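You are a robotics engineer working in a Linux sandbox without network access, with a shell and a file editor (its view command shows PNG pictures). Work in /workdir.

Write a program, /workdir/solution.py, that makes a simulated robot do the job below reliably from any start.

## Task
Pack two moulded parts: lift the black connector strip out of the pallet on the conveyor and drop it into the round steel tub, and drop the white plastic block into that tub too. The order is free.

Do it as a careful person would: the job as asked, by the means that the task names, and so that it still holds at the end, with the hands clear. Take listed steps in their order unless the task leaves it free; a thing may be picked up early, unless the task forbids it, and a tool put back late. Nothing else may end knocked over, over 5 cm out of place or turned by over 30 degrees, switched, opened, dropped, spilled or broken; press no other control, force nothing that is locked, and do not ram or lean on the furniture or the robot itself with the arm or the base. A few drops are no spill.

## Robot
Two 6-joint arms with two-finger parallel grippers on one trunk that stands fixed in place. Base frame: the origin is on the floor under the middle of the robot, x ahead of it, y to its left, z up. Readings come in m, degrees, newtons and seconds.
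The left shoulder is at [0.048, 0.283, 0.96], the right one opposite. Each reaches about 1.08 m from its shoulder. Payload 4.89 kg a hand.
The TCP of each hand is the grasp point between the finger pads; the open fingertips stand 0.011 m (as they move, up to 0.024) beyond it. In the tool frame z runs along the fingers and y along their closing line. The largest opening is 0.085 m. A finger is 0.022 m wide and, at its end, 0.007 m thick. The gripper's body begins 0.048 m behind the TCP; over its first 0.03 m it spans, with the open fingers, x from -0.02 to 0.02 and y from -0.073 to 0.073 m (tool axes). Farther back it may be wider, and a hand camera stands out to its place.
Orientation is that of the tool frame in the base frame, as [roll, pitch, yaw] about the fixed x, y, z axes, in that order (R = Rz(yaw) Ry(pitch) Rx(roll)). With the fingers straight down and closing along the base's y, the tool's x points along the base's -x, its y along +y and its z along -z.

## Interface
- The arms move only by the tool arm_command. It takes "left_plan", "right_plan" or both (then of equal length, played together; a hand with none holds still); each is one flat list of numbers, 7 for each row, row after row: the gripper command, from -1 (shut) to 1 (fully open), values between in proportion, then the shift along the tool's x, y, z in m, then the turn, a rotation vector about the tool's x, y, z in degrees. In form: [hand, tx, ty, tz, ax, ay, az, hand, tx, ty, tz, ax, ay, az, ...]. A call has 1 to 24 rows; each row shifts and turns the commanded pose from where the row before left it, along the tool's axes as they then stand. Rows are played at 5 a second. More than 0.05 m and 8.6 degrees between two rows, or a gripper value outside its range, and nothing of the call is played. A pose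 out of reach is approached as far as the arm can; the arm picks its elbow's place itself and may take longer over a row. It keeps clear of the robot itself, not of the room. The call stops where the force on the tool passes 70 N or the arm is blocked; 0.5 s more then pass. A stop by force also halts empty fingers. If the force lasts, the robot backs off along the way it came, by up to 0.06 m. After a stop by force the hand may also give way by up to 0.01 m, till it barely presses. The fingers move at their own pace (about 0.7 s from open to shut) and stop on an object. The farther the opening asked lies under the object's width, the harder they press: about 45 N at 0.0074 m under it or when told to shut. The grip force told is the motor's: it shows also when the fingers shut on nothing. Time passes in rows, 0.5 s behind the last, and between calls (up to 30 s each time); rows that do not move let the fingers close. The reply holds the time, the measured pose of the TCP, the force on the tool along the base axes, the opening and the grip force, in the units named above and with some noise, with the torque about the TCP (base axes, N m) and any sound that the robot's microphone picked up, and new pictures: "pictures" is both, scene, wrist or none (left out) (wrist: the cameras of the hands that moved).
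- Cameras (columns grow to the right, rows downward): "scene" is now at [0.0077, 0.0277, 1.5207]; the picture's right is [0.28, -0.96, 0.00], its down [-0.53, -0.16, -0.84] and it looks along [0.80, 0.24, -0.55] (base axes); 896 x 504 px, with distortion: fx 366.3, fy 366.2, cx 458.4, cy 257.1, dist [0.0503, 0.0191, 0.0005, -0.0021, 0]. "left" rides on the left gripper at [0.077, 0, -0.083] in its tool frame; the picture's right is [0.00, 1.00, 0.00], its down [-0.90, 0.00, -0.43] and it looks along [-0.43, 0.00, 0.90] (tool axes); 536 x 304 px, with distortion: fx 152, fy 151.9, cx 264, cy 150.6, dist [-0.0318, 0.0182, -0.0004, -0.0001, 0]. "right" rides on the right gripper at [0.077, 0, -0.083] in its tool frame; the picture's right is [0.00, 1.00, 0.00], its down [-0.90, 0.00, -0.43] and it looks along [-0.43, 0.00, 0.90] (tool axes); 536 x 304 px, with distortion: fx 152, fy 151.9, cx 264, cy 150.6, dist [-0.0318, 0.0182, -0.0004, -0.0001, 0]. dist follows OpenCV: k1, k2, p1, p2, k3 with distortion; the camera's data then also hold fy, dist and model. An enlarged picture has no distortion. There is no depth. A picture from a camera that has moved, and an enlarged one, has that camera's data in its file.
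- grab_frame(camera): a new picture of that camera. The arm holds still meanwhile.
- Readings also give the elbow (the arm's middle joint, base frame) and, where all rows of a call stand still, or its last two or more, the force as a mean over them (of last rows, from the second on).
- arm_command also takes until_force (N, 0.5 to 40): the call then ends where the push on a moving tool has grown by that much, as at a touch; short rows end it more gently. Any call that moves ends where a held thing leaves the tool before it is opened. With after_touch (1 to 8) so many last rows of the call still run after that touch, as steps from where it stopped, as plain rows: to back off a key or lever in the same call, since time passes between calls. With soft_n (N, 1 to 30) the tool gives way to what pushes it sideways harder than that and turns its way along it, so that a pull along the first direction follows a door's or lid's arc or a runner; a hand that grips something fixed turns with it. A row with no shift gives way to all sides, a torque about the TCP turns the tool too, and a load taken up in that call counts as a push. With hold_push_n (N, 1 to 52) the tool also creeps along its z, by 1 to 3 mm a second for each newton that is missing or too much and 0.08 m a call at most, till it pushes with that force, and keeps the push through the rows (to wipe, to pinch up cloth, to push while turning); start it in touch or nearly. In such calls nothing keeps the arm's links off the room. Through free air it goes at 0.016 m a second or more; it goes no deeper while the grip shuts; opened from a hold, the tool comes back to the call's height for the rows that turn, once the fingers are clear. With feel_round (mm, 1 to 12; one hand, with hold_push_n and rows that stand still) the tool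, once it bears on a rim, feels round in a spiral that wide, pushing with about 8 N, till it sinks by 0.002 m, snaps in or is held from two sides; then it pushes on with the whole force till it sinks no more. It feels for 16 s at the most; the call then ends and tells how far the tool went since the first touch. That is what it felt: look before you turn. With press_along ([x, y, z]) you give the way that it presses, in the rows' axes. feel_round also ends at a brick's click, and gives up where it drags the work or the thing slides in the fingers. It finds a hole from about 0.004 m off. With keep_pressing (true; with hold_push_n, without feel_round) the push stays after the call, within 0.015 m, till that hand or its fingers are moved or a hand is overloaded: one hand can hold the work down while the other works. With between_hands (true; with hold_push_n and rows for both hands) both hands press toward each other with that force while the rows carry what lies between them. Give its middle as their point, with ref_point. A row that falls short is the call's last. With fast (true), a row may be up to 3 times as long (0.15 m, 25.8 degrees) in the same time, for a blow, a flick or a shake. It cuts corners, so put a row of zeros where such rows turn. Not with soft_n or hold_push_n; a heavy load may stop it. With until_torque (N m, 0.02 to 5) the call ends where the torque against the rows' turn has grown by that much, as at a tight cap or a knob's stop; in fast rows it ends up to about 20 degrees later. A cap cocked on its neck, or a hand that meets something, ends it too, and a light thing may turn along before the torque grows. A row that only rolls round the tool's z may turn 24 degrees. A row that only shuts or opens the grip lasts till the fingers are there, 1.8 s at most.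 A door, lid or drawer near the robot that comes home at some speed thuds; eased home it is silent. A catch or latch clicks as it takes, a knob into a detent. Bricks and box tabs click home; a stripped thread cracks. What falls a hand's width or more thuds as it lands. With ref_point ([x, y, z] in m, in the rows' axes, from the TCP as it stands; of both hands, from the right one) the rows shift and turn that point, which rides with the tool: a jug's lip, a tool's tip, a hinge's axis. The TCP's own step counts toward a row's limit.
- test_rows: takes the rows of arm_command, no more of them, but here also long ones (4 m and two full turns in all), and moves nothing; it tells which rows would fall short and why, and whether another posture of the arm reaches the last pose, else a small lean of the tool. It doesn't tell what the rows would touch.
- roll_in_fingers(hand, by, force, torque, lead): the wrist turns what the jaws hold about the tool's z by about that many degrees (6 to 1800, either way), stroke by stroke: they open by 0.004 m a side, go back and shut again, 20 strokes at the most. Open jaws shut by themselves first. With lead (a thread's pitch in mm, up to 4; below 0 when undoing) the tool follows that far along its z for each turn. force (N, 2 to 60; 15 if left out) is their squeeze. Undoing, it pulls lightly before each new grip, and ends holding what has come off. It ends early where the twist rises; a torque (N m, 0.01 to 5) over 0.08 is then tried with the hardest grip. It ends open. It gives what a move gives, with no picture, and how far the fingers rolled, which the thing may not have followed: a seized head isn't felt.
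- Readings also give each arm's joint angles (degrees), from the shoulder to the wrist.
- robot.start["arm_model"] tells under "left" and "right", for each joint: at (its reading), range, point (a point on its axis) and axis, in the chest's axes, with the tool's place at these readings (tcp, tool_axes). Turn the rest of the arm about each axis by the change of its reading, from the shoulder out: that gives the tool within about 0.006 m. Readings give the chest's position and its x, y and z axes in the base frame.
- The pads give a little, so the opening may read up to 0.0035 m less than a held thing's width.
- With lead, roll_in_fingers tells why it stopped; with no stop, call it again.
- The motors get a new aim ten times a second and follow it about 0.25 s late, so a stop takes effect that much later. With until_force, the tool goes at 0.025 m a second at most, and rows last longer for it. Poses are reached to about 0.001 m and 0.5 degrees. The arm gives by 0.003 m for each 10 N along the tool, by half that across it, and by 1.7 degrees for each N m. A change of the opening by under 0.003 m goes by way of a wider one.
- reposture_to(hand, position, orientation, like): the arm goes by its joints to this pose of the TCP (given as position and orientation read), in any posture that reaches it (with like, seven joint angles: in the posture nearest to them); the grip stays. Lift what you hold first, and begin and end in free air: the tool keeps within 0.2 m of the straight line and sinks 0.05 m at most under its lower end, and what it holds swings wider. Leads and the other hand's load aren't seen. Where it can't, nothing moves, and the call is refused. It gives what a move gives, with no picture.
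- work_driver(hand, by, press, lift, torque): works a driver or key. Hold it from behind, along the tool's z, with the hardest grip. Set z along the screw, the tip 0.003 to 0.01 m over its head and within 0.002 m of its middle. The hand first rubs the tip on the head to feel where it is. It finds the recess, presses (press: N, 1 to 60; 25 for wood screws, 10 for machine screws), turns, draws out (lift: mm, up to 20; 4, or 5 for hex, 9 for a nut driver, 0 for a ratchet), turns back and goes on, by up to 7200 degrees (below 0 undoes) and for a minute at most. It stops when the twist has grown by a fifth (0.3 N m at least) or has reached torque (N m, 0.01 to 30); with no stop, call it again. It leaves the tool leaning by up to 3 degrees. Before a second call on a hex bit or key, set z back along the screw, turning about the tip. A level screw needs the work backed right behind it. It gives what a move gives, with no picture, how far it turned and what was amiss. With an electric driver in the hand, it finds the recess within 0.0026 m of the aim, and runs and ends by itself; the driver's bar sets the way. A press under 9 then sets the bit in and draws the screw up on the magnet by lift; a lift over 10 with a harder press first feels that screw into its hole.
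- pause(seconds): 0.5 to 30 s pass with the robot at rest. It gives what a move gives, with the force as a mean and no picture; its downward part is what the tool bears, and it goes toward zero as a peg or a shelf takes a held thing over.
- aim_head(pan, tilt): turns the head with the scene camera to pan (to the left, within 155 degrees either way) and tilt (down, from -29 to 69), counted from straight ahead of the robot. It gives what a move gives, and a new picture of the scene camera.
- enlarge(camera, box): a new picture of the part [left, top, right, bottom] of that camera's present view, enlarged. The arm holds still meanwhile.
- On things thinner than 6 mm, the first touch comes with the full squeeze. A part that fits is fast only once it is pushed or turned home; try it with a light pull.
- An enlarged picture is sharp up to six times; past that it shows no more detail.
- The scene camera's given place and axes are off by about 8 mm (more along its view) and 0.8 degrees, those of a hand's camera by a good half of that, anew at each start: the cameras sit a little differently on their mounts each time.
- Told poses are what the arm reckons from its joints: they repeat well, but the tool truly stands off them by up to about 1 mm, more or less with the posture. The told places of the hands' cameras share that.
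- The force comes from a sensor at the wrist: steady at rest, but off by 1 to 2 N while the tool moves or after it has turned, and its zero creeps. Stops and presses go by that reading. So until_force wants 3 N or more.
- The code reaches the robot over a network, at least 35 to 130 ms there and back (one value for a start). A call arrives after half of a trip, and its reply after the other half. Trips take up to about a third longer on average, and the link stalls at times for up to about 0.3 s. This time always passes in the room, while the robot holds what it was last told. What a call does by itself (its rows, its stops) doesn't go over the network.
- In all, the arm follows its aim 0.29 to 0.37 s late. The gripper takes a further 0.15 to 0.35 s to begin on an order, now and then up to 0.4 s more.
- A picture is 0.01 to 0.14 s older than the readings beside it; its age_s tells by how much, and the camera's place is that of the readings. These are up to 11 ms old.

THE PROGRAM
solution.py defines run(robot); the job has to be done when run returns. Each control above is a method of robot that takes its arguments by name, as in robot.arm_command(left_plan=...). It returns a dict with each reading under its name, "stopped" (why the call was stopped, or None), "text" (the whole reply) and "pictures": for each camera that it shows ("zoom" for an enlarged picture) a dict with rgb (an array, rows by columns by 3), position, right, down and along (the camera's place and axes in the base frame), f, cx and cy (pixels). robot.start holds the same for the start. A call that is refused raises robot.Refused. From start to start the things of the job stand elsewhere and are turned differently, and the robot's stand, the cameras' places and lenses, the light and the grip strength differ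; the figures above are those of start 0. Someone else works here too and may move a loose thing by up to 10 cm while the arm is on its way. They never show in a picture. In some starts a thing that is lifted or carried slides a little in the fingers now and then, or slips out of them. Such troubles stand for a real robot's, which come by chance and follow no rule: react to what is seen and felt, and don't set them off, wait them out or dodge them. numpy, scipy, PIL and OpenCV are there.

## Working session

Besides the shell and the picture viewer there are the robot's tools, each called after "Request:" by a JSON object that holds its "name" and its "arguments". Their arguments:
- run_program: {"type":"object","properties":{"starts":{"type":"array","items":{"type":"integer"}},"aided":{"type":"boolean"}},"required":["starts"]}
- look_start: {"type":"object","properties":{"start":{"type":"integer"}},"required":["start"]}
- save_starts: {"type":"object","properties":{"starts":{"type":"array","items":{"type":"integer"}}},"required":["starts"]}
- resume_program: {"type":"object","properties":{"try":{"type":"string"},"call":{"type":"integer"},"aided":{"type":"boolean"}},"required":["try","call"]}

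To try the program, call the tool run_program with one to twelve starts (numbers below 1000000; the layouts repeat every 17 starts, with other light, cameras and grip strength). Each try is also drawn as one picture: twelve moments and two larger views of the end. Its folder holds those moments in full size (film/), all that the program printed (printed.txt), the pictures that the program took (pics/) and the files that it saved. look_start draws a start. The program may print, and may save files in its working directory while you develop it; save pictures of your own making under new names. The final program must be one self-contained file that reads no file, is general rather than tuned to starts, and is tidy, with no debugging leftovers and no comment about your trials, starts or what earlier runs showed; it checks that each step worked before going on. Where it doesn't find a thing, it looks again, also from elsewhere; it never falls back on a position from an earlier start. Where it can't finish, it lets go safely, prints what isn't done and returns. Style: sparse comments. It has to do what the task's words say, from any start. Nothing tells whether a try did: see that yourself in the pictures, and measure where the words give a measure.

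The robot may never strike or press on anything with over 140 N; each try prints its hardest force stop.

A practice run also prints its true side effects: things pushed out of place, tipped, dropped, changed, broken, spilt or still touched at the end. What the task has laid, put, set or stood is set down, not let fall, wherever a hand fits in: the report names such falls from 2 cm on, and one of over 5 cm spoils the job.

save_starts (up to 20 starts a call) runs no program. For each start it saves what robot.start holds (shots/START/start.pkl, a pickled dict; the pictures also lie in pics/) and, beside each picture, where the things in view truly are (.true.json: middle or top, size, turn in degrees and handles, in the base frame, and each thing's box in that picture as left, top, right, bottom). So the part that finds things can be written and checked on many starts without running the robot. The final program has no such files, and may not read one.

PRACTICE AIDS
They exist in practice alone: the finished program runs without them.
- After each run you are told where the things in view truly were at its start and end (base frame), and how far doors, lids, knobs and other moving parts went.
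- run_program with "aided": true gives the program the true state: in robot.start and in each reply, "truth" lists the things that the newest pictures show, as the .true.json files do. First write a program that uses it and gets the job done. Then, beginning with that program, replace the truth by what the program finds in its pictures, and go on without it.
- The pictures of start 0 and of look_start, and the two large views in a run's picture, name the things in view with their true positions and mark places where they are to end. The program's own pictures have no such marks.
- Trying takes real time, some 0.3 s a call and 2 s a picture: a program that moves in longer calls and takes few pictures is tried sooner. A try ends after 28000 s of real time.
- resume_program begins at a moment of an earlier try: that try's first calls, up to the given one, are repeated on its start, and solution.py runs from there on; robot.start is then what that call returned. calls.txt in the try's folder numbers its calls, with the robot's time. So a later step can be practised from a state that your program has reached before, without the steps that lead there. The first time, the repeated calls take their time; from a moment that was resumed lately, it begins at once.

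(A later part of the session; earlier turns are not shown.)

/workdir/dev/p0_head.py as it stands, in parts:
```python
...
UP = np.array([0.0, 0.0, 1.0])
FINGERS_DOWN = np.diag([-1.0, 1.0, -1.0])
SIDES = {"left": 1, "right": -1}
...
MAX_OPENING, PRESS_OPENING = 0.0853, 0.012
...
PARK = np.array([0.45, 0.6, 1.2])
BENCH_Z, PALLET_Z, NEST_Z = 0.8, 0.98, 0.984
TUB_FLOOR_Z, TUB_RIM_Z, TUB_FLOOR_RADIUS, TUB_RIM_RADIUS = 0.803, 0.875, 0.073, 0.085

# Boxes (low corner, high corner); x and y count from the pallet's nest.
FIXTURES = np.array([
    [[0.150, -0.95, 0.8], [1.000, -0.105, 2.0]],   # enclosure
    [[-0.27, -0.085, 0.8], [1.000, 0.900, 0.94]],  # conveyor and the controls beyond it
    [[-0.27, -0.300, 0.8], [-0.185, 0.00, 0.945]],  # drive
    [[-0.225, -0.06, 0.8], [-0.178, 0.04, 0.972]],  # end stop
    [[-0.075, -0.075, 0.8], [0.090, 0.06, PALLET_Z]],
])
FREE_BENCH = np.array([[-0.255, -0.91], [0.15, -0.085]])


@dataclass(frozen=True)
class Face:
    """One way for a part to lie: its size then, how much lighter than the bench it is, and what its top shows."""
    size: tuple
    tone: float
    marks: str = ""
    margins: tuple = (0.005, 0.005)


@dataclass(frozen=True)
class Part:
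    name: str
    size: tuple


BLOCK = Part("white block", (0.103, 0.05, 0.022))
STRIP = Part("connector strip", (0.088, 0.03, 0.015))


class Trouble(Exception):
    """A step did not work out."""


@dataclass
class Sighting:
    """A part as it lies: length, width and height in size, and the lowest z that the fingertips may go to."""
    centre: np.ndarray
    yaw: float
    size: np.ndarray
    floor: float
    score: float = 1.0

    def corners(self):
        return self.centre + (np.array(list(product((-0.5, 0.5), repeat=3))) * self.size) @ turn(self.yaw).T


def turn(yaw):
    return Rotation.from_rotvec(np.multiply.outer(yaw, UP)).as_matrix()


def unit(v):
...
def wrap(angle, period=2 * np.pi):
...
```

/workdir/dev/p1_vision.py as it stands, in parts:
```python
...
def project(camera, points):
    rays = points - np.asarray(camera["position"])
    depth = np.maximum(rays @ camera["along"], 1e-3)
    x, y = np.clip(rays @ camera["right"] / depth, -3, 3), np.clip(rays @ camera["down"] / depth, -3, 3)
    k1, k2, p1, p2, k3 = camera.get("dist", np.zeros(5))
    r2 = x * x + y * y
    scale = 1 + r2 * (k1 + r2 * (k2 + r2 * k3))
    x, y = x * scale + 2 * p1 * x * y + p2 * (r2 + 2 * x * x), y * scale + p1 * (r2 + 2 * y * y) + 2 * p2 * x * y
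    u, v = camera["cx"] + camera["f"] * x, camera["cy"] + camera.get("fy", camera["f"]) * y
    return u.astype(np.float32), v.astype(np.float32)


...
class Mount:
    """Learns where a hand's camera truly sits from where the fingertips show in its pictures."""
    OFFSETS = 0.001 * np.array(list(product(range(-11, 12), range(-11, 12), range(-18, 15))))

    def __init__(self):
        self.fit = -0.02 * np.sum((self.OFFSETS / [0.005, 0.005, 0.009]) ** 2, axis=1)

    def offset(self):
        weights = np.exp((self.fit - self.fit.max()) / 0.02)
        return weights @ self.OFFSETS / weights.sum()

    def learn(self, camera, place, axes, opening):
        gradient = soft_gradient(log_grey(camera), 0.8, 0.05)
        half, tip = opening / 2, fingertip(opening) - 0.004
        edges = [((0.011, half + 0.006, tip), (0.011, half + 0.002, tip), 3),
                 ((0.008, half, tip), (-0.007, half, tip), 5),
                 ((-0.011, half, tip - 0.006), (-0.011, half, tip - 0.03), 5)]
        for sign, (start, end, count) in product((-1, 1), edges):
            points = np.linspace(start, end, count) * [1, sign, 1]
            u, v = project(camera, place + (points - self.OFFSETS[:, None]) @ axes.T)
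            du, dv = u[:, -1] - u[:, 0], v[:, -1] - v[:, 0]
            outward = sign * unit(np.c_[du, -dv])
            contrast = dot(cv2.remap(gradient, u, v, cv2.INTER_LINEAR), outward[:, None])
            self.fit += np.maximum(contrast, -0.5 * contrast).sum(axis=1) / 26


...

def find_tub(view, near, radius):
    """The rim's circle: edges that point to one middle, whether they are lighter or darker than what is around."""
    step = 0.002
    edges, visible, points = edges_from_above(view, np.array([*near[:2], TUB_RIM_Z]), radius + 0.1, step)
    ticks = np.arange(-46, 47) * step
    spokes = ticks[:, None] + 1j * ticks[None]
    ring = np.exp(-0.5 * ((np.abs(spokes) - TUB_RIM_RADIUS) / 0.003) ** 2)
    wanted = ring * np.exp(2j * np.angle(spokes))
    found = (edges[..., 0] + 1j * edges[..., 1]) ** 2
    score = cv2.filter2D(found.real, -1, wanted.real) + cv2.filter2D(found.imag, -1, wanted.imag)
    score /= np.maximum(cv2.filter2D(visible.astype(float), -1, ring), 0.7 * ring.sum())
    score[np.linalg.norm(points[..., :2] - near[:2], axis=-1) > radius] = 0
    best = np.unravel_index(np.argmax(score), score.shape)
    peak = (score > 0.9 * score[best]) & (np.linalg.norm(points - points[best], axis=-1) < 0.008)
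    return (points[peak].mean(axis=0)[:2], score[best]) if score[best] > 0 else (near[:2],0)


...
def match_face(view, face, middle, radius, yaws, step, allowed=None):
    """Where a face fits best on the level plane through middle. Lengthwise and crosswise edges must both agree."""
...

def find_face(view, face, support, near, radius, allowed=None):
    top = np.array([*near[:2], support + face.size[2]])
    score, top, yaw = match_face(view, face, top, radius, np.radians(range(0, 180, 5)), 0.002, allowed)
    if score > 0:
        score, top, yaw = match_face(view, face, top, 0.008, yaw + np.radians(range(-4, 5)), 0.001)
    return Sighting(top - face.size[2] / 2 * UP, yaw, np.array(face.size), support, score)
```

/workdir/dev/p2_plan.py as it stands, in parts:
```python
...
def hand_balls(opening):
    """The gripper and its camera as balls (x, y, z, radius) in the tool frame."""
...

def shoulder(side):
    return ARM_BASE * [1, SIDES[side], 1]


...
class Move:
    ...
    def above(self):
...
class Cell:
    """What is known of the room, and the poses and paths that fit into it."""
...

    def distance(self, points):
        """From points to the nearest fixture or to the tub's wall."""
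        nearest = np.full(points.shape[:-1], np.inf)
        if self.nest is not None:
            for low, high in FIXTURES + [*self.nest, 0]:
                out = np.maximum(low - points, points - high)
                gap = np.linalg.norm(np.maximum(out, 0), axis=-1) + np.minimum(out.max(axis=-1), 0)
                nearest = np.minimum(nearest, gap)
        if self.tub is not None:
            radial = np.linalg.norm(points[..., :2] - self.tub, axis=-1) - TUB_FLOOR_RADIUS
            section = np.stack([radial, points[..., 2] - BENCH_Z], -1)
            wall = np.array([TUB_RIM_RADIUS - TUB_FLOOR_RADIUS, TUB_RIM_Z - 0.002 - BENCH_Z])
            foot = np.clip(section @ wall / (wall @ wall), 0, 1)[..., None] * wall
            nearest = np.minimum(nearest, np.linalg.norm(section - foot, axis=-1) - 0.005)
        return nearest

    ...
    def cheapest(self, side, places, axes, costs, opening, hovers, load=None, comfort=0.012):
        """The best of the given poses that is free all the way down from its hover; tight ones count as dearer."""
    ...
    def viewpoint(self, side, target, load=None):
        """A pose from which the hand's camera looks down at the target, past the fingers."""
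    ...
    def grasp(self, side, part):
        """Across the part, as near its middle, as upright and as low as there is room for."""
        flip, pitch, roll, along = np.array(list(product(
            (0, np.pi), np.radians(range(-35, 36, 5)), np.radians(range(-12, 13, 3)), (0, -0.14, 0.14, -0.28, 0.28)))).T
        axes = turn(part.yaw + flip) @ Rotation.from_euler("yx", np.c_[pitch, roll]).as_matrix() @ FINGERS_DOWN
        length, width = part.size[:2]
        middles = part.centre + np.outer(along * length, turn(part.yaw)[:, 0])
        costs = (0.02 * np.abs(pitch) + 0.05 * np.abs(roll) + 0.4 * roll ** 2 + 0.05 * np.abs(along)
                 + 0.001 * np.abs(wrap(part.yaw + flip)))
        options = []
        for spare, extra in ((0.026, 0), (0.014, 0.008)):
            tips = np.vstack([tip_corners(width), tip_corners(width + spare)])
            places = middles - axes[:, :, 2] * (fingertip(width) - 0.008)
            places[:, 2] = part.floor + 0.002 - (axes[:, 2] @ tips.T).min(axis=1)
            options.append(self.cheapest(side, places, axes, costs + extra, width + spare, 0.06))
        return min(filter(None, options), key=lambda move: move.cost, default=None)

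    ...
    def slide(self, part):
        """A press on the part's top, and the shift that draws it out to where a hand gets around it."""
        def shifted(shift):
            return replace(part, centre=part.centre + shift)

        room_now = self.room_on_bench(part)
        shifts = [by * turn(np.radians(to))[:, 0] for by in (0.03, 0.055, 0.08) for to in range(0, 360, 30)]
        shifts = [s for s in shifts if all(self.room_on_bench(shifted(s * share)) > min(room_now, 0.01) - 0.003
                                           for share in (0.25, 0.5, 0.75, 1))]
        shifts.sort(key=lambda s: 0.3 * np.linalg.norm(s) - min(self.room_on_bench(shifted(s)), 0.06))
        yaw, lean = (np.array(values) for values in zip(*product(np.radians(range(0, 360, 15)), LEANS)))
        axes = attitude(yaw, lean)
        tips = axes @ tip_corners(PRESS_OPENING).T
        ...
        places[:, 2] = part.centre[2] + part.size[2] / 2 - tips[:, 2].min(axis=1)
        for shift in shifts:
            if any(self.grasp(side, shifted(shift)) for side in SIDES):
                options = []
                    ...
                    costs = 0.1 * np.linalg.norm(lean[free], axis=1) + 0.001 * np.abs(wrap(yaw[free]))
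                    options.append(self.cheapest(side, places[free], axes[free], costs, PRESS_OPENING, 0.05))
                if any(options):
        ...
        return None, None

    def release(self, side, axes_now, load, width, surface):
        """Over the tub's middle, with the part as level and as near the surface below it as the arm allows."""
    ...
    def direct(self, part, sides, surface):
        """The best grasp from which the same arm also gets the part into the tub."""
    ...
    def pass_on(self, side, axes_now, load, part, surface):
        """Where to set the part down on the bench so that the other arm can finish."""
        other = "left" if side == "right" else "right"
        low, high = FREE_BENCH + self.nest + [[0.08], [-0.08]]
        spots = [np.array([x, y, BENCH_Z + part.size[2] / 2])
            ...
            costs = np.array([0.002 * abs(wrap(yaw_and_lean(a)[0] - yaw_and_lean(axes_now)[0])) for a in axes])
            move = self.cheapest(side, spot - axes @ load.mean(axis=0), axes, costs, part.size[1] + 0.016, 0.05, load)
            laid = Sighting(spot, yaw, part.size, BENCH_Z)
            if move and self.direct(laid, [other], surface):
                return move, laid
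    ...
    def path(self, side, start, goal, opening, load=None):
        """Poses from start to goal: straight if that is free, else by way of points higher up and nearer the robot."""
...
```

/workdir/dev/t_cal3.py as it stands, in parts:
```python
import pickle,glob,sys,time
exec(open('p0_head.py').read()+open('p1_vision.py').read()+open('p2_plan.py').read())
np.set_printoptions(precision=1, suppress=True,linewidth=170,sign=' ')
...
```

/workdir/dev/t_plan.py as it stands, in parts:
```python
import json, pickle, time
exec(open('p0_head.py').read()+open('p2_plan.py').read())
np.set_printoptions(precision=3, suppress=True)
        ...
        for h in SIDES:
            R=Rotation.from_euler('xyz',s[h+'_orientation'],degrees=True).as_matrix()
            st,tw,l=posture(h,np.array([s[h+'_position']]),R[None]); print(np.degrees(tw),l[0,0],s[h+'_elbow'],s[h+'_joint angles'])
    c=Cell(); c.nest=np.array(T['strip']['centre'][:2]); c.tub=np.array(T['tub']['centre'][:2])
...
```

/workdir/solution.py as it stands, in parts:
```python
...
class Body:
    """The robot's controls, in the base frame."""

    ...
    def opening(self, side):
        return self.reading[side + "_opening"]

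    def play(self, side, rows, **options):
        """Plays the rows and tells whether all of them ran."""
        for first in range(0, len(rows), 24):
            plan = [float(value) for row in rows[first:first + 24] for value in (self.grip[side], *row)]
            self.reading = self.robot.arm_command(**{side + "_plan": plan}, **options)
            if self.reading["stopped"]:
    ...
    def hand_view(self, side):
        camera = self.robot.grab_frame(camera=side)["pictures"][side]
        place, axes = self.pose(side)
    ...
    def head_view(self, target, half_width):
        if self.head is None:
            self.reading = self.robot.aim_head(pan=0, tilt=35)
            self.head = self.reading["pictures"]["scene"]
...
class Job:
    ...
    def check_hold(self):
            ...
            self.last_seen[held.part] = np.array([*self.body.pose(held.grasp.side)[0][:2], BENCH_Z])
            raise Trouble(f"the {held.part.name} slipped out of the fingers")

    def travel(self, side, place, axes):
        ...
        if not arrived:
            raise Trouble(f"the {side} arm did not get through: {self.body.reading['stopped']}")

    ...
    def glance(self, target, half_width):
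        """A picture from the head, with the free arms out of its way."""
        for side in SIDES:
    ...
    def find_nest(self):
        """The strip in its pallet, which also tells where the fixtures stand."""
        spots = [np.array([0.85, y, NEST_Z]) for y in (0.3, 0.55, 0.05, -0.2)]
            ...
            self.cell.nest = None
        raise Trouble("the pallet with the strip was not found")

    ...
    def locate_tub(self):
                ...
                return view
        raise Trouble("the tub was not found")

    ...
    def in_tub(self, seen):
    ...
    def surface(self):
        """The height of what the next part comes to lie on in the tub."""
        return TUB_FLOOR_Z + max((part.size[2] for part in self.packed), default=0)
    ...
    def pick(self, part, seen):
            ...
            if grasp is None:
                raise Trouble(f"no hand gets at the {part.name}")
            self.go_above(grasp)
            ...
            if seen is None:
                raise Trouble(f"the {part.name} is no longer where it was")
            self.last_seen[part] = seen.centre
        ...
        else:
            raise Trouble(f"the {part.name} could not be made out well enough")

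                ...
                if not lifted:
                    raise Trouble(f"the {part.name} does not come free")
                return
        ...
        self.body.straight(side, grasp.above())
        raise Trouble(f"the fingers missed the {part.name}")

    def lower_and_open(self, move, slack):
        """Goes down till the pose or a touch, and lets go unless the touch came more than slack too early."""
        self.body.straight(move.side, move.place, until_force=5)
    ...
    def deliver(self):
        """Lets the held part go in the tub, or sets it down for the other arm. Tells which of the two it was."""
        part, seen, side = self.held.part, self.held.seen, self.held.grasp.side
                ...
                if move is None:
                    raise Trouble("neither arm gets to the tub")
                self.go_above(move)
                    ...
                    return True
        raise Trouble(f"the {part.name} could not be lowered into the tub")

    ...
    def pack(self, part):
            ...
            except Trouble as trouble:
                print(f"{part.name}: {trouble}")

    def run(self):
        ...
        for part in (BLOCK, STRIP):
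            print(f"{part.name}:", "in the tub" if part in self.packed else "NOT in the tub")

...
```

```bash
cd /workdir/dev; python - <<'EOF'
s=open('p0_head.py').read()
a=s.index('@dataclass(frozen=True)\nclass Face'); b=s.index('def turn(yaw)')
s=s[:a]+'''@dataclass(frozen=True)
class Face:
    """One way for a part to lie: its size then, what its top shows and how well a picture has to match that."""
    size: tuple
    tone: float
    marks: str
    least_score: float
    margins: tuple = (0.005, 0.005)


@dataclass(frozen=True)
class Part:
    name: str
    upright: tuple
    tipped: tuple


BLOCK_SIZE, STRIP_SIZE = (0.103, 0.05, 0.022), (0.088, 0.03, 0.015)
BLOCK = Part("white block",
             (Face(BLOCK_SIZE, 0.5, "holes", 0.53), Face(BLOCK_SIZE, 0, "holes", 0.42, (-0.01, -0.004))),
             (Face(BLOCK_SIZE, 0.5, "", 0.6), Face((0.103, 0.022, 0.05), 0.5, "", 0.62)))
STRIP = Part("connector strip",
             (Face(STRIP_SIZE, 0, "tabs", 0.45, (0.004, -0.005)),),
             (Face(STRIP_SIZE, -1, "", 0.56), Face((0.088, 0.015, 0.03), -1, "", 0.6)))


class Trouble(Exception):
    """A step did not work out."""


@dataclass
class Sighting:
    """A part as it lies, and the lowest z that the fingertips may go to beside it."""
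    face: Face
    centre: np.ndarray
    yaw: float
    floor: float
    score: float = 1.0

    @property
    def size(self):
        return np.array(self.face.size)

    def corners(self):
        return self.centre + (np.array(list(product((-0.5, 0.5), repeat=3))) * self.size) @ turn(self.yaw).T

    def agrees(self, other, tolerance):
        """Whether both are the same pose; along the part's length an error matters less."""
        offset = np.abs((other.centre - self.centre) @ turn(self.yaw))
        return (offset < tolerance * np.array([3, 1, 1])).all() and abs(wrap(other.yaw - self.yaw, np.pi)) < 15 * tolerance

    def sideways_to(self, other):
        across = turn(self.yaw)[:, 1]
        return across * ((other.centre - self.centre) @ across)


'''+s[b:]
s=s.replace('''FREE_BENCH = np.array([[-0.255, -0.91], [0.15, -0.085]])
''','''FREE_BENCH = np.array([[-0.255, -0.91], [0.15, -0.085]])
PALLET_TOP = FIXTURES[-1, :, :2]
''')
s=s.replace('''TUB_FLOOR_Z, TUB_RIM_Z, TUB_FLOOR_RADIUS, TUB_RIM_RADIUS = 0.803, 0.875, 0.073, 0.085
''','''TUB_FLOOR_Z, TUB_RIM_Z, TUB_FLOOR_RADIUS, TUB_RIM_RADIUS = 0.803, 0.875, 0.073, 0.085
CARRY_Z = TUB_RIM_Z + 0.015
''')
open('p0_head.py','w').write(s)

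s=open('p1_vision.py').read()
s=s.replace('''    peak = (score > 0.9 * score[best]) & (np.linalg.norm(points - points[best], axis=-1) < 0.008)
    return (points[peak].mean(axis=0)[:2], score[best]) if score[best] > 0 else (near[:2],0)
''','''    peak = (score > 0.9 * score[best]) & (np.linalg.norm(points - points[best], axis=-1) < 0.008)
    return points[peak].mean(axis=0)[:2] if score[best] > least_score else None
''').replace("def find_tub(view, near, radius):","def find_tub(view, near, radius, least_score=0.17):")
a=s.index('def find_face')
s=s[:a]+'''def find_face(view, face, support, near, radius, allowed=None, yaws=np.radians(range(0, 180, 5))):
    """The best fit of a face on a support of the given height, however poor."""
    top = np.array([*near[:2], support + face.size[2]])
    score, top, yaw = match_face(view, face, top, radius, yaws, 0.002, allowed)
    if score > 0:
        score, top, yaw = match_face(view, face, top, 0.008, yaw + np.radians(range(-4, 5)), 0.001)
    return Sighting(face, top - face.size[2] / 2 * UP, yaw, NEST_Z if support == PALLET_Z else support, score)


def find_part(view, faces, near, radius, supports):
    for face in faces:
        fits = [find_face(view, face, height, near, radius, allowed) for height, allowed in supports]
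        best = max(fits, key=lambda fit: fit.score)
        if best.score > face.least_score:
            return best
    return None


def find_strip_on_pallet(view, near, radius, least_score):
    seen = find_face(view, STRIP.upright[0], PALLET_Z, near, radius, yaws=np.radians(range(-15, 16, 3)))
    return seen if seen.score > least_score else None


'''
open('p1_vision.py','w').write(s)

s=open('p2_plan.py').read()
s=s.replace('''    def distance(self, points):''','''    def in_tub(self, xy):
        return np.linalg.norm(xy - self.tub, axis=-1) < TUB_FLOOR_RADIUS

    def within(self, box, xy, margin=0.0):
        return ((xy - self.nest > box[0] - margin) & (xy - self.nest < box[1] + margin)).all(axis=-1)

    def supports(self):
        """The heights at which a part may lie, each with a test for where."""
        return [(BENCH_Z, lambda xy: self.within(FREE_BENCH, xy, 0.04)),
                (PALLET_Z, lambda xy: self.within(PALLET_TOP, xy)),
                (TUB_FLOOR_Z + BLOCK_SIZE[2], self.in_tub)]

    def distance(self, points):''')
s=s.replace('''        options = []
        for spare, extra in''','''        hover = max(0.06, CARRY_Z - part.floor)
        options = []
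        for spare, extra in''').replace("costs + extra, width + spare, 0.06))","costs + extra, width + spare, hover))")
s=s.replace("costs, PRESS_OPENING, 0.05))","costs, PRESS_OPENING, hover))").replace('''        for shift in shifts:
            if any(self.grasp''','''        hover = max(0.04, CARRY_Z - part.corners()[:, 2].max())
        for shift in shifts:
            if any(self.grasp''')
s=s.replace('''            move = self.cheapest(side, spot - axes @ load.mean(axis=0), axes, costs, part.size[1] + 0.016, 0.05, load)
            laid = Sighting(spot, yaw, part.size, BENCH_Z)''','''            places = spot - axes @ load.mean(axis=0)
            move = self.cheapest(side, places, axes, costs, part.size[1] + 0.016, CARRY_Z - BENCH_Z, load)
            laid = Sighting(part.face, spot, yaw, BENCH_Z)''')
open('p2_plan.py','w').write(s)
EOF
cat > p3_job.py <<'EOF'
# ---------------------------------------------------------------- acting

class Body:
    """The robot's controls, in the base frame."""

    def __init__(self, robot):
        self.robot, self.reading = robot, robot.start
        self.grip = dict.fromkeys(SIDES, 1.0)
        self.head = None
        self.mounts = {side: Mount() for side in SIDES}
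        for side, mount in self.mounts.items():
            mount.learn(robot.start["pictures"][side], *self.pose(side), self.opening(side))

    def call(self, control, **arguments):
        try:
            return getattr(self.robot, control)(**arguments)
        except self.robot.Refused as refusal:
            raise Trouble(f"{control} was refused: {refusal}") from refusal

    def pose(self, side):
        angles = self.reading[side + "_orientation"]
        return np.array(self.reading[side + "_position"]), Rotation.from_euler("xyz", angles, degrees=True).as_matrix()

    def opening(self, side):
        return self.reading[side + "_opening"]

    def play(self, side, rows, **options):
        """Plays the rows and tells whether all of them ran."""
        for first in range(0, len(rows), 24):
            plan = [float(value) for row in rows[first:first + 24] for value in (self.grip[side], *row)]
            self.reading = self.call("arm_command", **{side + "_plan": plan}, **options)
            if self.reading["stopped"]:
                return False
        return True

    def follow(self, side, poses, **options):
        place, axes = self.pose(side)
        rows = []
        for next_place, next_axes in poses:
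            rows.append([*(next_place - place) @ axes, *Rotation.from_matrix(axes.T @ next_axes).as_rotvec(True)])
            place, axes = next_place, next_axes
        return self.play(side, rows, **options) and np.linalg.norm(self.pose(side)[0] - place) < 0.01

    def straight(self, side, place, step=0.015, **options):
        start, axes = self.pose(side)
        count = int(np.linalg.norm(place - start) / step) + 1
        return self.follow(side, [(p, axes) for p in np.linspace(start, place, count + 1)[1:]], **options)

    def set_fingers(self, side, opening):
        grip = 2 * min(opening / MAX_OPENING, 1) - 1
        if abs(grip - self.grip[side]) > 0.05:
            self.grip[side] = grip
            self.play(side, [np.zeros(6)])

    def hand_view(self, side):
        camera = self.call("grab_frame", camera=side)["pictures"][side]
        place, axes = self.pose(side)
        if self.grip[side] > 0:
            self.mounts[side].learn(camera, place, axes, self.opening(side))
        balls = hand_balls(self.opening(side))[4:]
        return dict(camera, position=camera["position"] + axes @ self.mounts[side].offset(),
                    hand=np.c_[place + balls[:, :3] @ axes.T, balls[:, 3]])

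    def head_view(self, target, half_width):
        if self.head is None:
            self.reading = self.call("aim_head", pan=0, tilt=35)
            self.head = self.reading["pictures"]["scene"]
        size = np.array(self.head["rgb"].shape[1::-1])
        half = size * min(0.5, half_width * self.head["f"] / np.linalg.norm(target - self.head["position"]) / size[0])
        middle = np.clip(project(self.head, target), half, size - half)
        box = [int(value) for value in (*(middle - half), *(middle + half))]
        return self.call("enlarge", camera="scene", box=box)["pictures"]["zoom"]


@dataclass
class Holding:
    part: Part
    seen: Sighting
    grasp: Move


class Job:
    def __init__(self, robot):
        self.body, self.cell = Body(robot), Cell()
        self.held = None
        self.last_seen = {}
        self.let_go_in_tub = set()
        self.outcome = dict.fromkeys((BLOCK, STRIP), "NOT in the tub")

    # moving

    def load(self, side):
        return self.held.grasp.load(self.held.seen) if self.held and self.held.grasp.side == side else None

    def check_hold(self):
        if self.held and self.body.opening(self.held.grasp.side) < self.held.seen.size[1] - 0.008:
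            held, self.held = self.held, None
            below = self.body.pose(held.grasp.side)[0][:2]
            self.last_seen[held.part] = np.array([*below, BENCH_Z if self.cell.within(FREE_BENCH, below) else NEST_Z])
            raise Trouble(f"the {held.part.name} slipped out of the fingers")

    def travel(self, side, place, axes):
        poses = self.cell.path(side, self.body.pose(side), (place, axes), self.body.opening(side), self.load(side))
        arrived = self.body.follow(side, poses)
        self.check_hold()
        if not arrived:
            raise Trouble(f"the {side} arm did not get through: {self.body.reading['stopped']}")

    def park(self, side):
        place = PARK * [1, SIDES[side], 1]
        if np.linalg.norm(self.body.pose(side)[0] - place) > 0.02:
            self.travel(side, place, turn(SIDES[side] * np.pi / 2) @ FINGERS_DOWN)

    def go_above(self, move):
        self.park(other(move.side))
        self.travel(move.side, move.above(), move.axes)

    # finding

    def calibrate(self):
        """Parked, the fingers stand out against the plain floor."""
        for side in SIDES:
            self.park(side)
            self.body.hand_view(side)

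    def look_at(self, target):
        sides = [self.held.grasp.side] if self.held else SIDES
        moves = list(filter(None, (self.cell.viewpoint(side, target, self.load(side)) for side in sides)))
        if not moves:
            return None
        move = min(moves, key=lambda m: m.cost + 0.02 * np.linalg.norm(m.place - self.body.pose(m.side)[0]))
        self.go_above(move)
        if not self.held:
            self.body.set_fingers(move.side, MAX_OPENING)
        return self.body.hand_view(move.side)

    def glance(self, target, half_width):
        """A picture from the head, with the free arms out of its way."""
        for side in SIDES:
            if self.load(side) is None:
                self.park(side)
        return self.body.head_view(target, half_width)

    def bench_spots(self, z):
        low, high = FREE_BENCH + self.cell.nest
        return [np.array([(low[0] + high[0]) / 2, y, z]) for y in np.linspace(high[1] - 0.12, low[1] + 0.12, 3)]

    def find_nest(self):
        """The strip in its pallet, which also tells where the fixtures stand."""
        spots = [np.array([0.85, y, NEST_Z]) for y in (0.3, 0.55, 0.05, -0.2)]

        def leads():
            for spot in spots:
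                seen = find_strip_on_pallet(self.glance(spot, 0.26), spot, 0.25, 0.35)
                if seen:
                    self.cell.nest = seen.centre[:2]
                    yield seen.centre
            yield from spots[:2]

        for lead in leads():
            view = self.look_at(lead)
            seen = view and find_strip_on_pallet(view, lead, 0.15, 0.48)
            if seen:
                self.cell.nest, self.last_seen[STRIP] = seen.centre[:2], seen.centre
                return
            self.cell.nest = None
        raise Trouble("the pallet with the strip was not found")

    def locate_tub(self):
        spots = self.bench_spots(TUB_RIM_Z)

        def leads():
            if self.cell.tub is not None:
                yield self.cell.tub
            found = find_tub(self.glance(spots[1], 0.5), spots[1], 0.45)
            if found is not None:
                self.cell.tub = found
                yield found
            yield from spots

        for lead in leads():
            view = self.look_at(np.array([*lead[:2], TUB_RIM_Z - 0.04]))
            found = view and find_tub(view, lead, 0.2)
            if found is not None:
                self.cell.tub = found
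                return
        raise Trouble("the tub was not found")

    def notice_tub(self, view, tolerance):
        """Whether the picture shows the tub where it is thought to be; if it shows it elsewhere, that is noted."""
        found = find_tub(view, self.cell.tub, 0.13)
        if found is None:
            return None
        if np.linalg.norm(found - self.cell.tub) < tolerance:
            return True
        self.cell.tub = found
        return False

    def locate(self, part):
        """Looks for the part lying upright, from place to place, and then in the same pictures for it tipped over."""
        spots = self.bench_spots(BENCH_Z)

        def leads():
            if part in self.last_seen:
                yield self.last_seen[part]
            seen = find_part(self.glance(spots[1], 0.5), part.upright, spots[1], 0.45, self.cell.supports())
            if seen:
                yield seen.centre
            yield np.array([*self.cell.tub, BENCH_Z])
            yield np.array([*self.cell.nest, NEST_Z])
            yield from spots

        looks = []
        for lead in leads():
            view = self.look_at(lead)
            if view:
                looks.append((view, lead))
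                self.notice_tub(view, 0.02)
                seen = find_part(view, part.upright, lead, 0.2, self.cell.supports())
                if seen:
                    return seen
        if part in self.let_go_in_tub:
            return None
        fits = (find_part(view, part.tipped, lead, 0.2, self.cell.supports()) for view, lead in looks)
        return max(filter(None, fits), key=lambda fit: fit.score, default=None)

    # handling

    def surface(self, part):
        """The height of what the part comes to lie on in the tub."""
        return TUB_FLOOR_Z + sum(p.upright[0].size[2] for p in self.let_go_in_tub - {part})

    def choose_grasp(self, part, seen, side=None):
        grasp = side and self.cell.direct(seen, [side], self.surface(part))
        grasp = grasp or self.cell.direct(seen, SIDES, self.surface(part))
        options = [grasp] if grasp else filter(None, (self.cell.grasp(s, seen) for s in SIDES))
        return min(options, key=lambda move: move.cost, default=None)

    def line_up(self, part, seen):
        """Brings a hand over the part and corrects it till its own picture agrees. No grasp where none fits."""
        faces = part.upright if seen.face in part.upright else [seen.face]
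        grasp = None
        for _ in range(5):
            self.last_seen[part] = seen.centre
            grasp = self.choose_grasp(part, seen, grasp and grasp.side)
            if grasp is None:
                return seen, None
            self.body.set_fingers(grasp.side, grasp.opening)
            self.go_above(grasp)
            view = self.body.hand_view(grasp.side)
            before, seen = seen, find_part(view, faces, seen.centre, 0.13, self.cell.supports())
            if seen is None:
                raise Trouble(f"the {part.name} is no longer where it was")
            if before.agrees(seen, 0.003):
                return seen, replace(grasp, place=grasp.place + before.sideways_to(seen))
        raise Trouble(f"the {part.name} could not be made out well enough")

    def pick(self, part, seen, grasp):
        side = grasp.side
        if self.body.straight(side, grasp.place, until_force=6):
            closer = find_face(self.body.hand_view(side), seen.face, seen.corners()[0, 2], seen.centre, 0.03)
            if closer.score > 0.6 * seen.face.least_score and seen.agrees(closer, 0.007):
                grasp = replace(grasp, place=grasp.place + seen.sideways_to(closer))
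                self.body.straight(side, grasp.place, until_force=6)
                self.body.set_fingers(side, 0)
                if abs(self.body.opening(side) + 0.001 - seen.size[1]) < 0.005:
                    self.held = Holding(part, closer, grasp)
                    lifted = self.body.straight(side, grasp.above(), until_force=15)
                    self.check_hold()
                    if not lifted:
                        raise Trouble(f"the {part.name} does not come free")
                    return
                self.body.set_fingers(side, grasp.opening)
        self.body.straight(side, grasp.above())
        raise Trouble(f"the fingers missed the {part.name}")

    def draw_out(self, part, seen):
        """Slides a part that the fingers do not get around into the open, pressing lightly on its top."""
        press, shift = self.cell.slide(seen)
        if press is None:
            raise Trouble(f"no hand gets at the {part.name}")
        side = press.side
        self.body.set_fingers(side, PRESS_OPENING)
        self.go_above(press)
        self.body.straight(side, press.place - 0.008 * UP, until_force=4)
        place, axes = self.body.pose(side)
        if abs(place[2] - press.place[2]) < 0.007:
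            self.body.straight(side, place + shift, step=0.004, hold_push_n=7, press_along=(-UP @ axes).tolist())
        self.body.straight(side, self.body.pose(side)[0] + press.hover * UP)

    def lower_and_open(self, move, slack):
        """Goes down till the pose or a touch, and lets go unless the touch came more than slack too early."""
        self.body.straight(move.side, move.place, until_force=5)
        down = self.body.pose(move.side)[0][2] - move.place[2] < slack
        try:
            self.check_hold()
            if down:
                self.body.set_fingers(move.side, move.opening)
                self.held = None
        finally:
            self.body.straight(move.side, move.above())
        return down

    def deliver(self):
        """Lets the held part go in the tub, or sets it down for the other arm."""
        part, seen, side = self.held.part, self.held.seen, self.held.grasp.side
        load, surface = self.load(side), self.surface(part)
        for _ in range(6):
            move = self.cell.release(side, self.body.pose(side)[1], load, seen.size[1], surface)
            if move:
                self.go_above(move)
                in_place = self.notice_tub(self.body.hand_view(side), 0.011)
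                if in_place and self.lower_and_open(move, TUB_RIM_Z - 0.025 - surface):
                    self.last_seen[part] = np.array([*self.cell.tub, BENCH_Z])
                    self.let_go_in_tub.add(part)
                    return
            else:
                move, laid = self.cell.pass_on(side, self.held.grasp.axes, load, seen, surface)
                if move is None:
                    raise Trouble("neither arm gets to the tub")
                self.go_above(move)
                if self.lower_and_open(move, 0.015):
                    self.last_seen[part] = laid.centre
                    return
            self.locate_tub()
        raise Trouble(f"the {part.name} could not be lowered into the tub")

    def put_back(self):
        """Sets a part that is still held down where it was taken, or else right below the hand."""
        if not self.held:
            return
        move = self.held.grasp
        try:
            self.go_above(move)
        except Trouble:
            place, axes = self.body.pose(move.side)
            move = replace(move, place=np.array([*place[:2], BENCH_Z]), axes=axes, hover=place[2] - BENCH_Z)
        if self.held:
            self.lower_and_open(move, np.inf)

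    def advance(self, part, misses):
        """One round of finding the part and bringing it nearer its place. Tells whether there is more to do."""
        self.put_back()
        seen = self.locate(part)
        if seen is None:
            if part in self.let_go_in_tub:
                self.outcome[part] = "let go in the tub, but not made out there"
            return False
        if self.cell.in_tub(seen.centre[:2]) and seen.centre[2] < TUB_RIM_Z:
            self.let_go_in_tub.add(part)
            self.outcome[part] = "in the tub"
            return False
        self.let_go_in_tub.discard(part)
        seen, grasp = self.line_up(part, seen)
        stuck = seen.floor == BENCH_Z and sum(seen.agrees(miss, 0.007) for miss in misses) % 3 == 2
        misses.append(seen)
        if grasp is None or stuck:
            self.draw_out(part, seen)
        else:
            self.pick(part, seen, grasp)
            misses.clear()
            self.deliver()
        return True

    def pack(self, part):
        misses = []
        for _ in range(10):
            try:
                if not self.advance(part, misses):
                    return
            except Trouble as trouble:
                print(f"{part.name}: {trouble}")

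    def run(self):
        steps = [lambda: (self.calibrate(), self.find_nest(), self.locate_tub(), self.pack(BLOCK), self.pack(STRIP)),
                 self.put_back, lambda: self.park("left"), lambda: self.park("right")]
        for step in steps:
            try:
                step()
            except Trouble as trouble:
                print(trouble)
        for part, outcome in self.outcome.items():
            print(f"{part.name}: {outcome}")


def run(robot):
    Job(robot).run()
EOF
python - <<'EOF'
s=open('/workdir/dev/p2_plan.py').read()
s=s.replace('''def shoulder(side):''','''def other(side):
    return "left" if side == "right" else "right"


def shoulder(side):''').replace('''        other = "left" if side == "right" else "right"
        low, high''','''        low, high''').replace("self.direct(laid, [other], surface)","self.direct(laid, [other(side)], surface)")
open('/workdir/dev/p2_plan.py','w').write(s)
EOF
cat > d_spy.py <<'EOF'


# dev: logging only
import pickle, sys
_known = {}
_views = []
def _note(rep):
    for t in rep.get("truth", []) or []:
        _known[t["name"].split()[-1]] = t
def _keep(view):
    if not _views or _views[-1] is not view:
        _views.append(view)
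        pickle.dump(dict(view=view, truth=dict(_known)), open(f"v{len(_views):02d}.pkl", "wb"))
    return f"v{len(_views):02d}"
_ff, _ft = find_face, find_tub
def find_face(view, face, support, near, radius, *a, **k):
    r = _ff(view, face, support, near, radius, *a, **k)
    if r.score > 0:
        n = "block" if face.size[0] > 0.1 else "strip"; t = _known.get(n)
        e = "" if t is None else "err %s yaw %.0f" % (((r.centre - t["centre"]) @ turn(np.radians(t["yaw"])) * 1000).round().astype(int), np.degrees(wrap(r.yaw - np.radians(t["yaw"]), np.pi)))
        print("      F", _keep(view), n, face.marks or "plain", face.tone, face.size[2], "sup %.3f" % support, "score %.2f" % r.score, "OK" if r.score > face.least_score else "--", r.centre.round(3), e)
    return r
def find_tub(view, near, radius, least_score=0.17):
    r = _ft(view, near, radius, least_score); t = _known.get("tub")
    print("      T", _keep(view), None if r is None else r.round(3), "" if r is None or t is None else "err %.0f" % (1000 * np.linalg.norm(r - t["centre"][:2])))
    return r
class _Spy:
    def __init__(s, r): s.r = r; s.start = r.start; s.Refused = r.Refused; _note(r.start); s.last = None
    def __getattr__(s, n):
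        def call(**kw):
            rep = getattr(s.r, n)(**kw); _note(rep)
            if n == "arm_command":
                h = "left" if "left_plan" in kw else "right"
                print("  ", rep["clock"], h[0], len(kw[h + "_plan"]) // 7, rep[h + "_position"], rep[h + "_opening"], rep[h + "_ft_force"], (rep["stopped"] or "")[:150], [l for l in rep["text"].split("\n") if "sound" in l or "heard" in l] or "")
            elif rep.get("truth"):
                now = [(k, t["centre"], t["yaw"], t["tilt"]) for k, t in _known.items() if k in ("block", "strip", "tub")]
                if now != s.last: print("      truth", now)
                s.last = now
            return rep
        return call
def run(robot):
    out = sys.stdout
    sys.stdout = open("log.txt", "w")
    try:
        job = Job(_Spy(robot)); job.run()
        print("      mounts", [(m.offset() * 1000).round(1) for m in job.body.mounts.values()])
    finally:
        sys.stdout.close(); sys.stdout = out
        print(*[l for l in open("log.txt") if l[0] != " "], sep="", end="")
EOF
sed -i 's/Sighting(np.array(T\[n\]\[.centre.\]),np.radians(T\[n\]\[.yaw.\]),np.array(T\[n\]\[.size.\]),fl)/Sighting((BLOCK if n=="block" else STRIP).upright[0],np.array(T[n]["centre"]),np.radians(T[n]["yaw"]),fl)/' t_plan.py; python t_plan.py | cut -c1-220
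cat p0_head.py p1_vision.py p2_plan.py p3_job.py d_spy.py > ../solution.py
```

```text
[-4.92] [0.034 0.422 1.384] [0.0331, 0.4152, 1.3841] [4.9, -3.6, 0.0, 81.6, 78.0, 90.0, 4.9]
[30.644] [ 0.039 -0.432  1.384] [0.0362, -0.4259, 1.3841] [30.7, -3.1, 0.0, 76.7, 73.5, 90.0, 30.7]
0 r z=0.824 yaw=-16 lean=10 ty=0 c=0.004 -> r z=0.833 yaw=29 lean=12 ty=0 c=0.026 | l z=1.009 yaw=0 lean=0 ty=0 c=0.009 -> l z=0.859 yaw=0 lean=0 ty=0 c=0.011 0.5s
[5.029] [-0.02   0.413  1.377] [-0.019, 0.4059, 1.3769] [-4.9, -10.9, 0.0, 81.7, 70.8, 90.0, -5.0]
[25.467] [ 0.082 -0.409  1.384] [0.079, -0.403, 1.3839] [25.4, 3.4, 0.0, 81.0, 84.4, 90.0, 25.4]
1 l z=0.825 yaw=-40 lean=20 ty=0 c=0.008 -> l z=0.835 yaw=-55 lean=18 ty=-2 c=0.029 | l z=1.009 yaw=0 lean=0 ty=0 c=0.009 -> l z=0.859 yaw=0 lean=0 ty=0 c=0.011 0.5s
2 r z=0.823 yaw=76 lean=0 ty=0 c=0.001 -> r z=0.830 yaw=106 lean=0 ty=0 c=0.024 | l z=1.009 yaw=0 lean=0 ty=0 c=0.009 -> l z=0.859 yaw=15 lean=0 ty=0 c=0.012 0.7s
3 l z=0.823 yaw=-89 lean=0 ty=0 c=0.002 -> l z=0.840 yaw=-29 lean=12 ty=-0 c=0.032 | l z=1.009 yaw=0 lean=0 ty=0 c=0.009 -> l z=0.861 yaw=60 lean=12 ty=-12 c=0.017 0.5s
4 r z=0.823 yaw=77 lean=0 ty=0 c=0.001 -> r z=0.830 yaw=77 lean=0 ty=0 c=0.023 | l z=1.009 yaw=0 lean=0 ty=0 c=0.009 -> l z=0.859 yaw=-60 lean=0 ty=0 c=0.014 0.4s
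5 r z=0.823 yaw=80 lean=0 ty=0 c=0.001 -> r z=0.849 yaw=35 lean=24 ty=-2 c=0.047 | l z=1.009 yaw=0 lean=0 ty=0 c=0.009 -> l z=0.861 yaw=60 lean=12 ty=-12 c=0.017 0.4s
6 RELAY r z=0.825 yaw=37 lean=15 ty=0 c=0.006 -> r z=0.825 yaw=180 lean=15 ty=0 c=0.005[0.718 0.011 0.811] | l z=1.009 yaw=0 lean=0 ty=0 c=0.009 -> l z=0.860 yaw=60 lean=6 ty=-6 c=0.015 0.4s
7 RELAY r z=0.823 yaw=51 lean=0 ty=0 c=0.001 -> r z=0.823 yaw=-0 lean=0 ty=0 c=0.013[ 0.718 -0.039  0.811] | l z=1.009 yaw=0 lean=0 ty=0 c=0.009 -> l z=0.859 yaw=-30 lean=0 ty=0 c=0.013 0.5s
8 r z=0.823 yaw=9 lean=0 ty=0 c=0.000 -> r z=0.830 yaw=9 lean=0 ty=0 c=0.023 | l z=1.009 yaw=0 lean=0 ty=0 c=0.009 -> l z=0.859 yaw=0 lean=0 ty=0 c=0.011 0.5s
9 r z=0.827 yaw=-79 lean=9 ty=9 c=0.022 -> r z=0.857 yaw=-124 lean=24 ty=-2 c=0.048 | l z=1.009 yaw=0 lean=0 ty=0 c=0.009 -> l z=0.859 yaw=0 lean=0 ty=0 c=0.011 0.4s
10 l z=0.823 yaw=70 lean=0 ty=0 c=0.001 -> l z=0.830 yaw=70 lean=0 ty=0 c=0.023 | l z=1.009 yaw=0 lean=0 ty=0 c=0.009 -> l z=0.859 yaw=0 lean=0 ty=0 c=0.011 0.6s
11 r z=0.823 yaw=61 lean=0 ty=0 c=0.001 -> r z=0.830 yaw=136 lean=0 ty=0 c=0.026 | l z=1.010 yaw=0 lean=5 ty=0 c=0.010 -> l z=0.862 yaw=-60 lean=6 ty=-5 c=0.017 0.4s
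12 r z=0.823 yaw=-1 lean=0 ty=0 c=0.000 -> r z=0.844 yaw=29 lean=18 ty=0 c=0.037 | l z=1.009 yaw=0 lean=0 ty=0 c=0.009 -> l z=0.861 yaw=30 lean=12 ty=-12 c=0.016 0.3s
13 l z=0.825 yaw=-22 lean=15 ty=0 c=0.006 -> l z=0.835 yaw=-22 lean=12 ty=-2 c=0.026 | l z=1.009 yaw=0 lean=0 ty=0 c=0.009 -> l z=0.861 yaw=30 lean=12 ty=-12 c=0.016 0.5s
14 l z=0.825 yaw=-55 lean=15 ty=0 c=0.006 -> l z=0.835 yaw=-55 lean=12 ty=-1 c=0.026 | l z=1.009 yaw=0 lean=0 ty=0 c=0.009 -> l z=0.859 yaw=45 lean=0 ty=0 c=0.013 0.5s
15 r z=0.823 yaw=-36 lean=0 ty=0 c=0.001 -> r z=0.830 yaw=-36 lean=0 ty=0 c=0.023 | l z=1.009 yaw=0 lean=0 ty=0 c=0.009 -> l z=0.859 yaw=30 lean=0 ty=0 c=0.013 0.4s
16 r z=0.823 yaw=-69 lean=0 ty=0 c=0.001 -> r z=0.830 yaw=-69 lean=0 ty=0 c=0.023 | l z=1.010 yaw=0 lean=5 ty=0 c=0.010 -> l z=0.863 yaw=0 lean=12 ty=-10 c=0.015 0.4s
```

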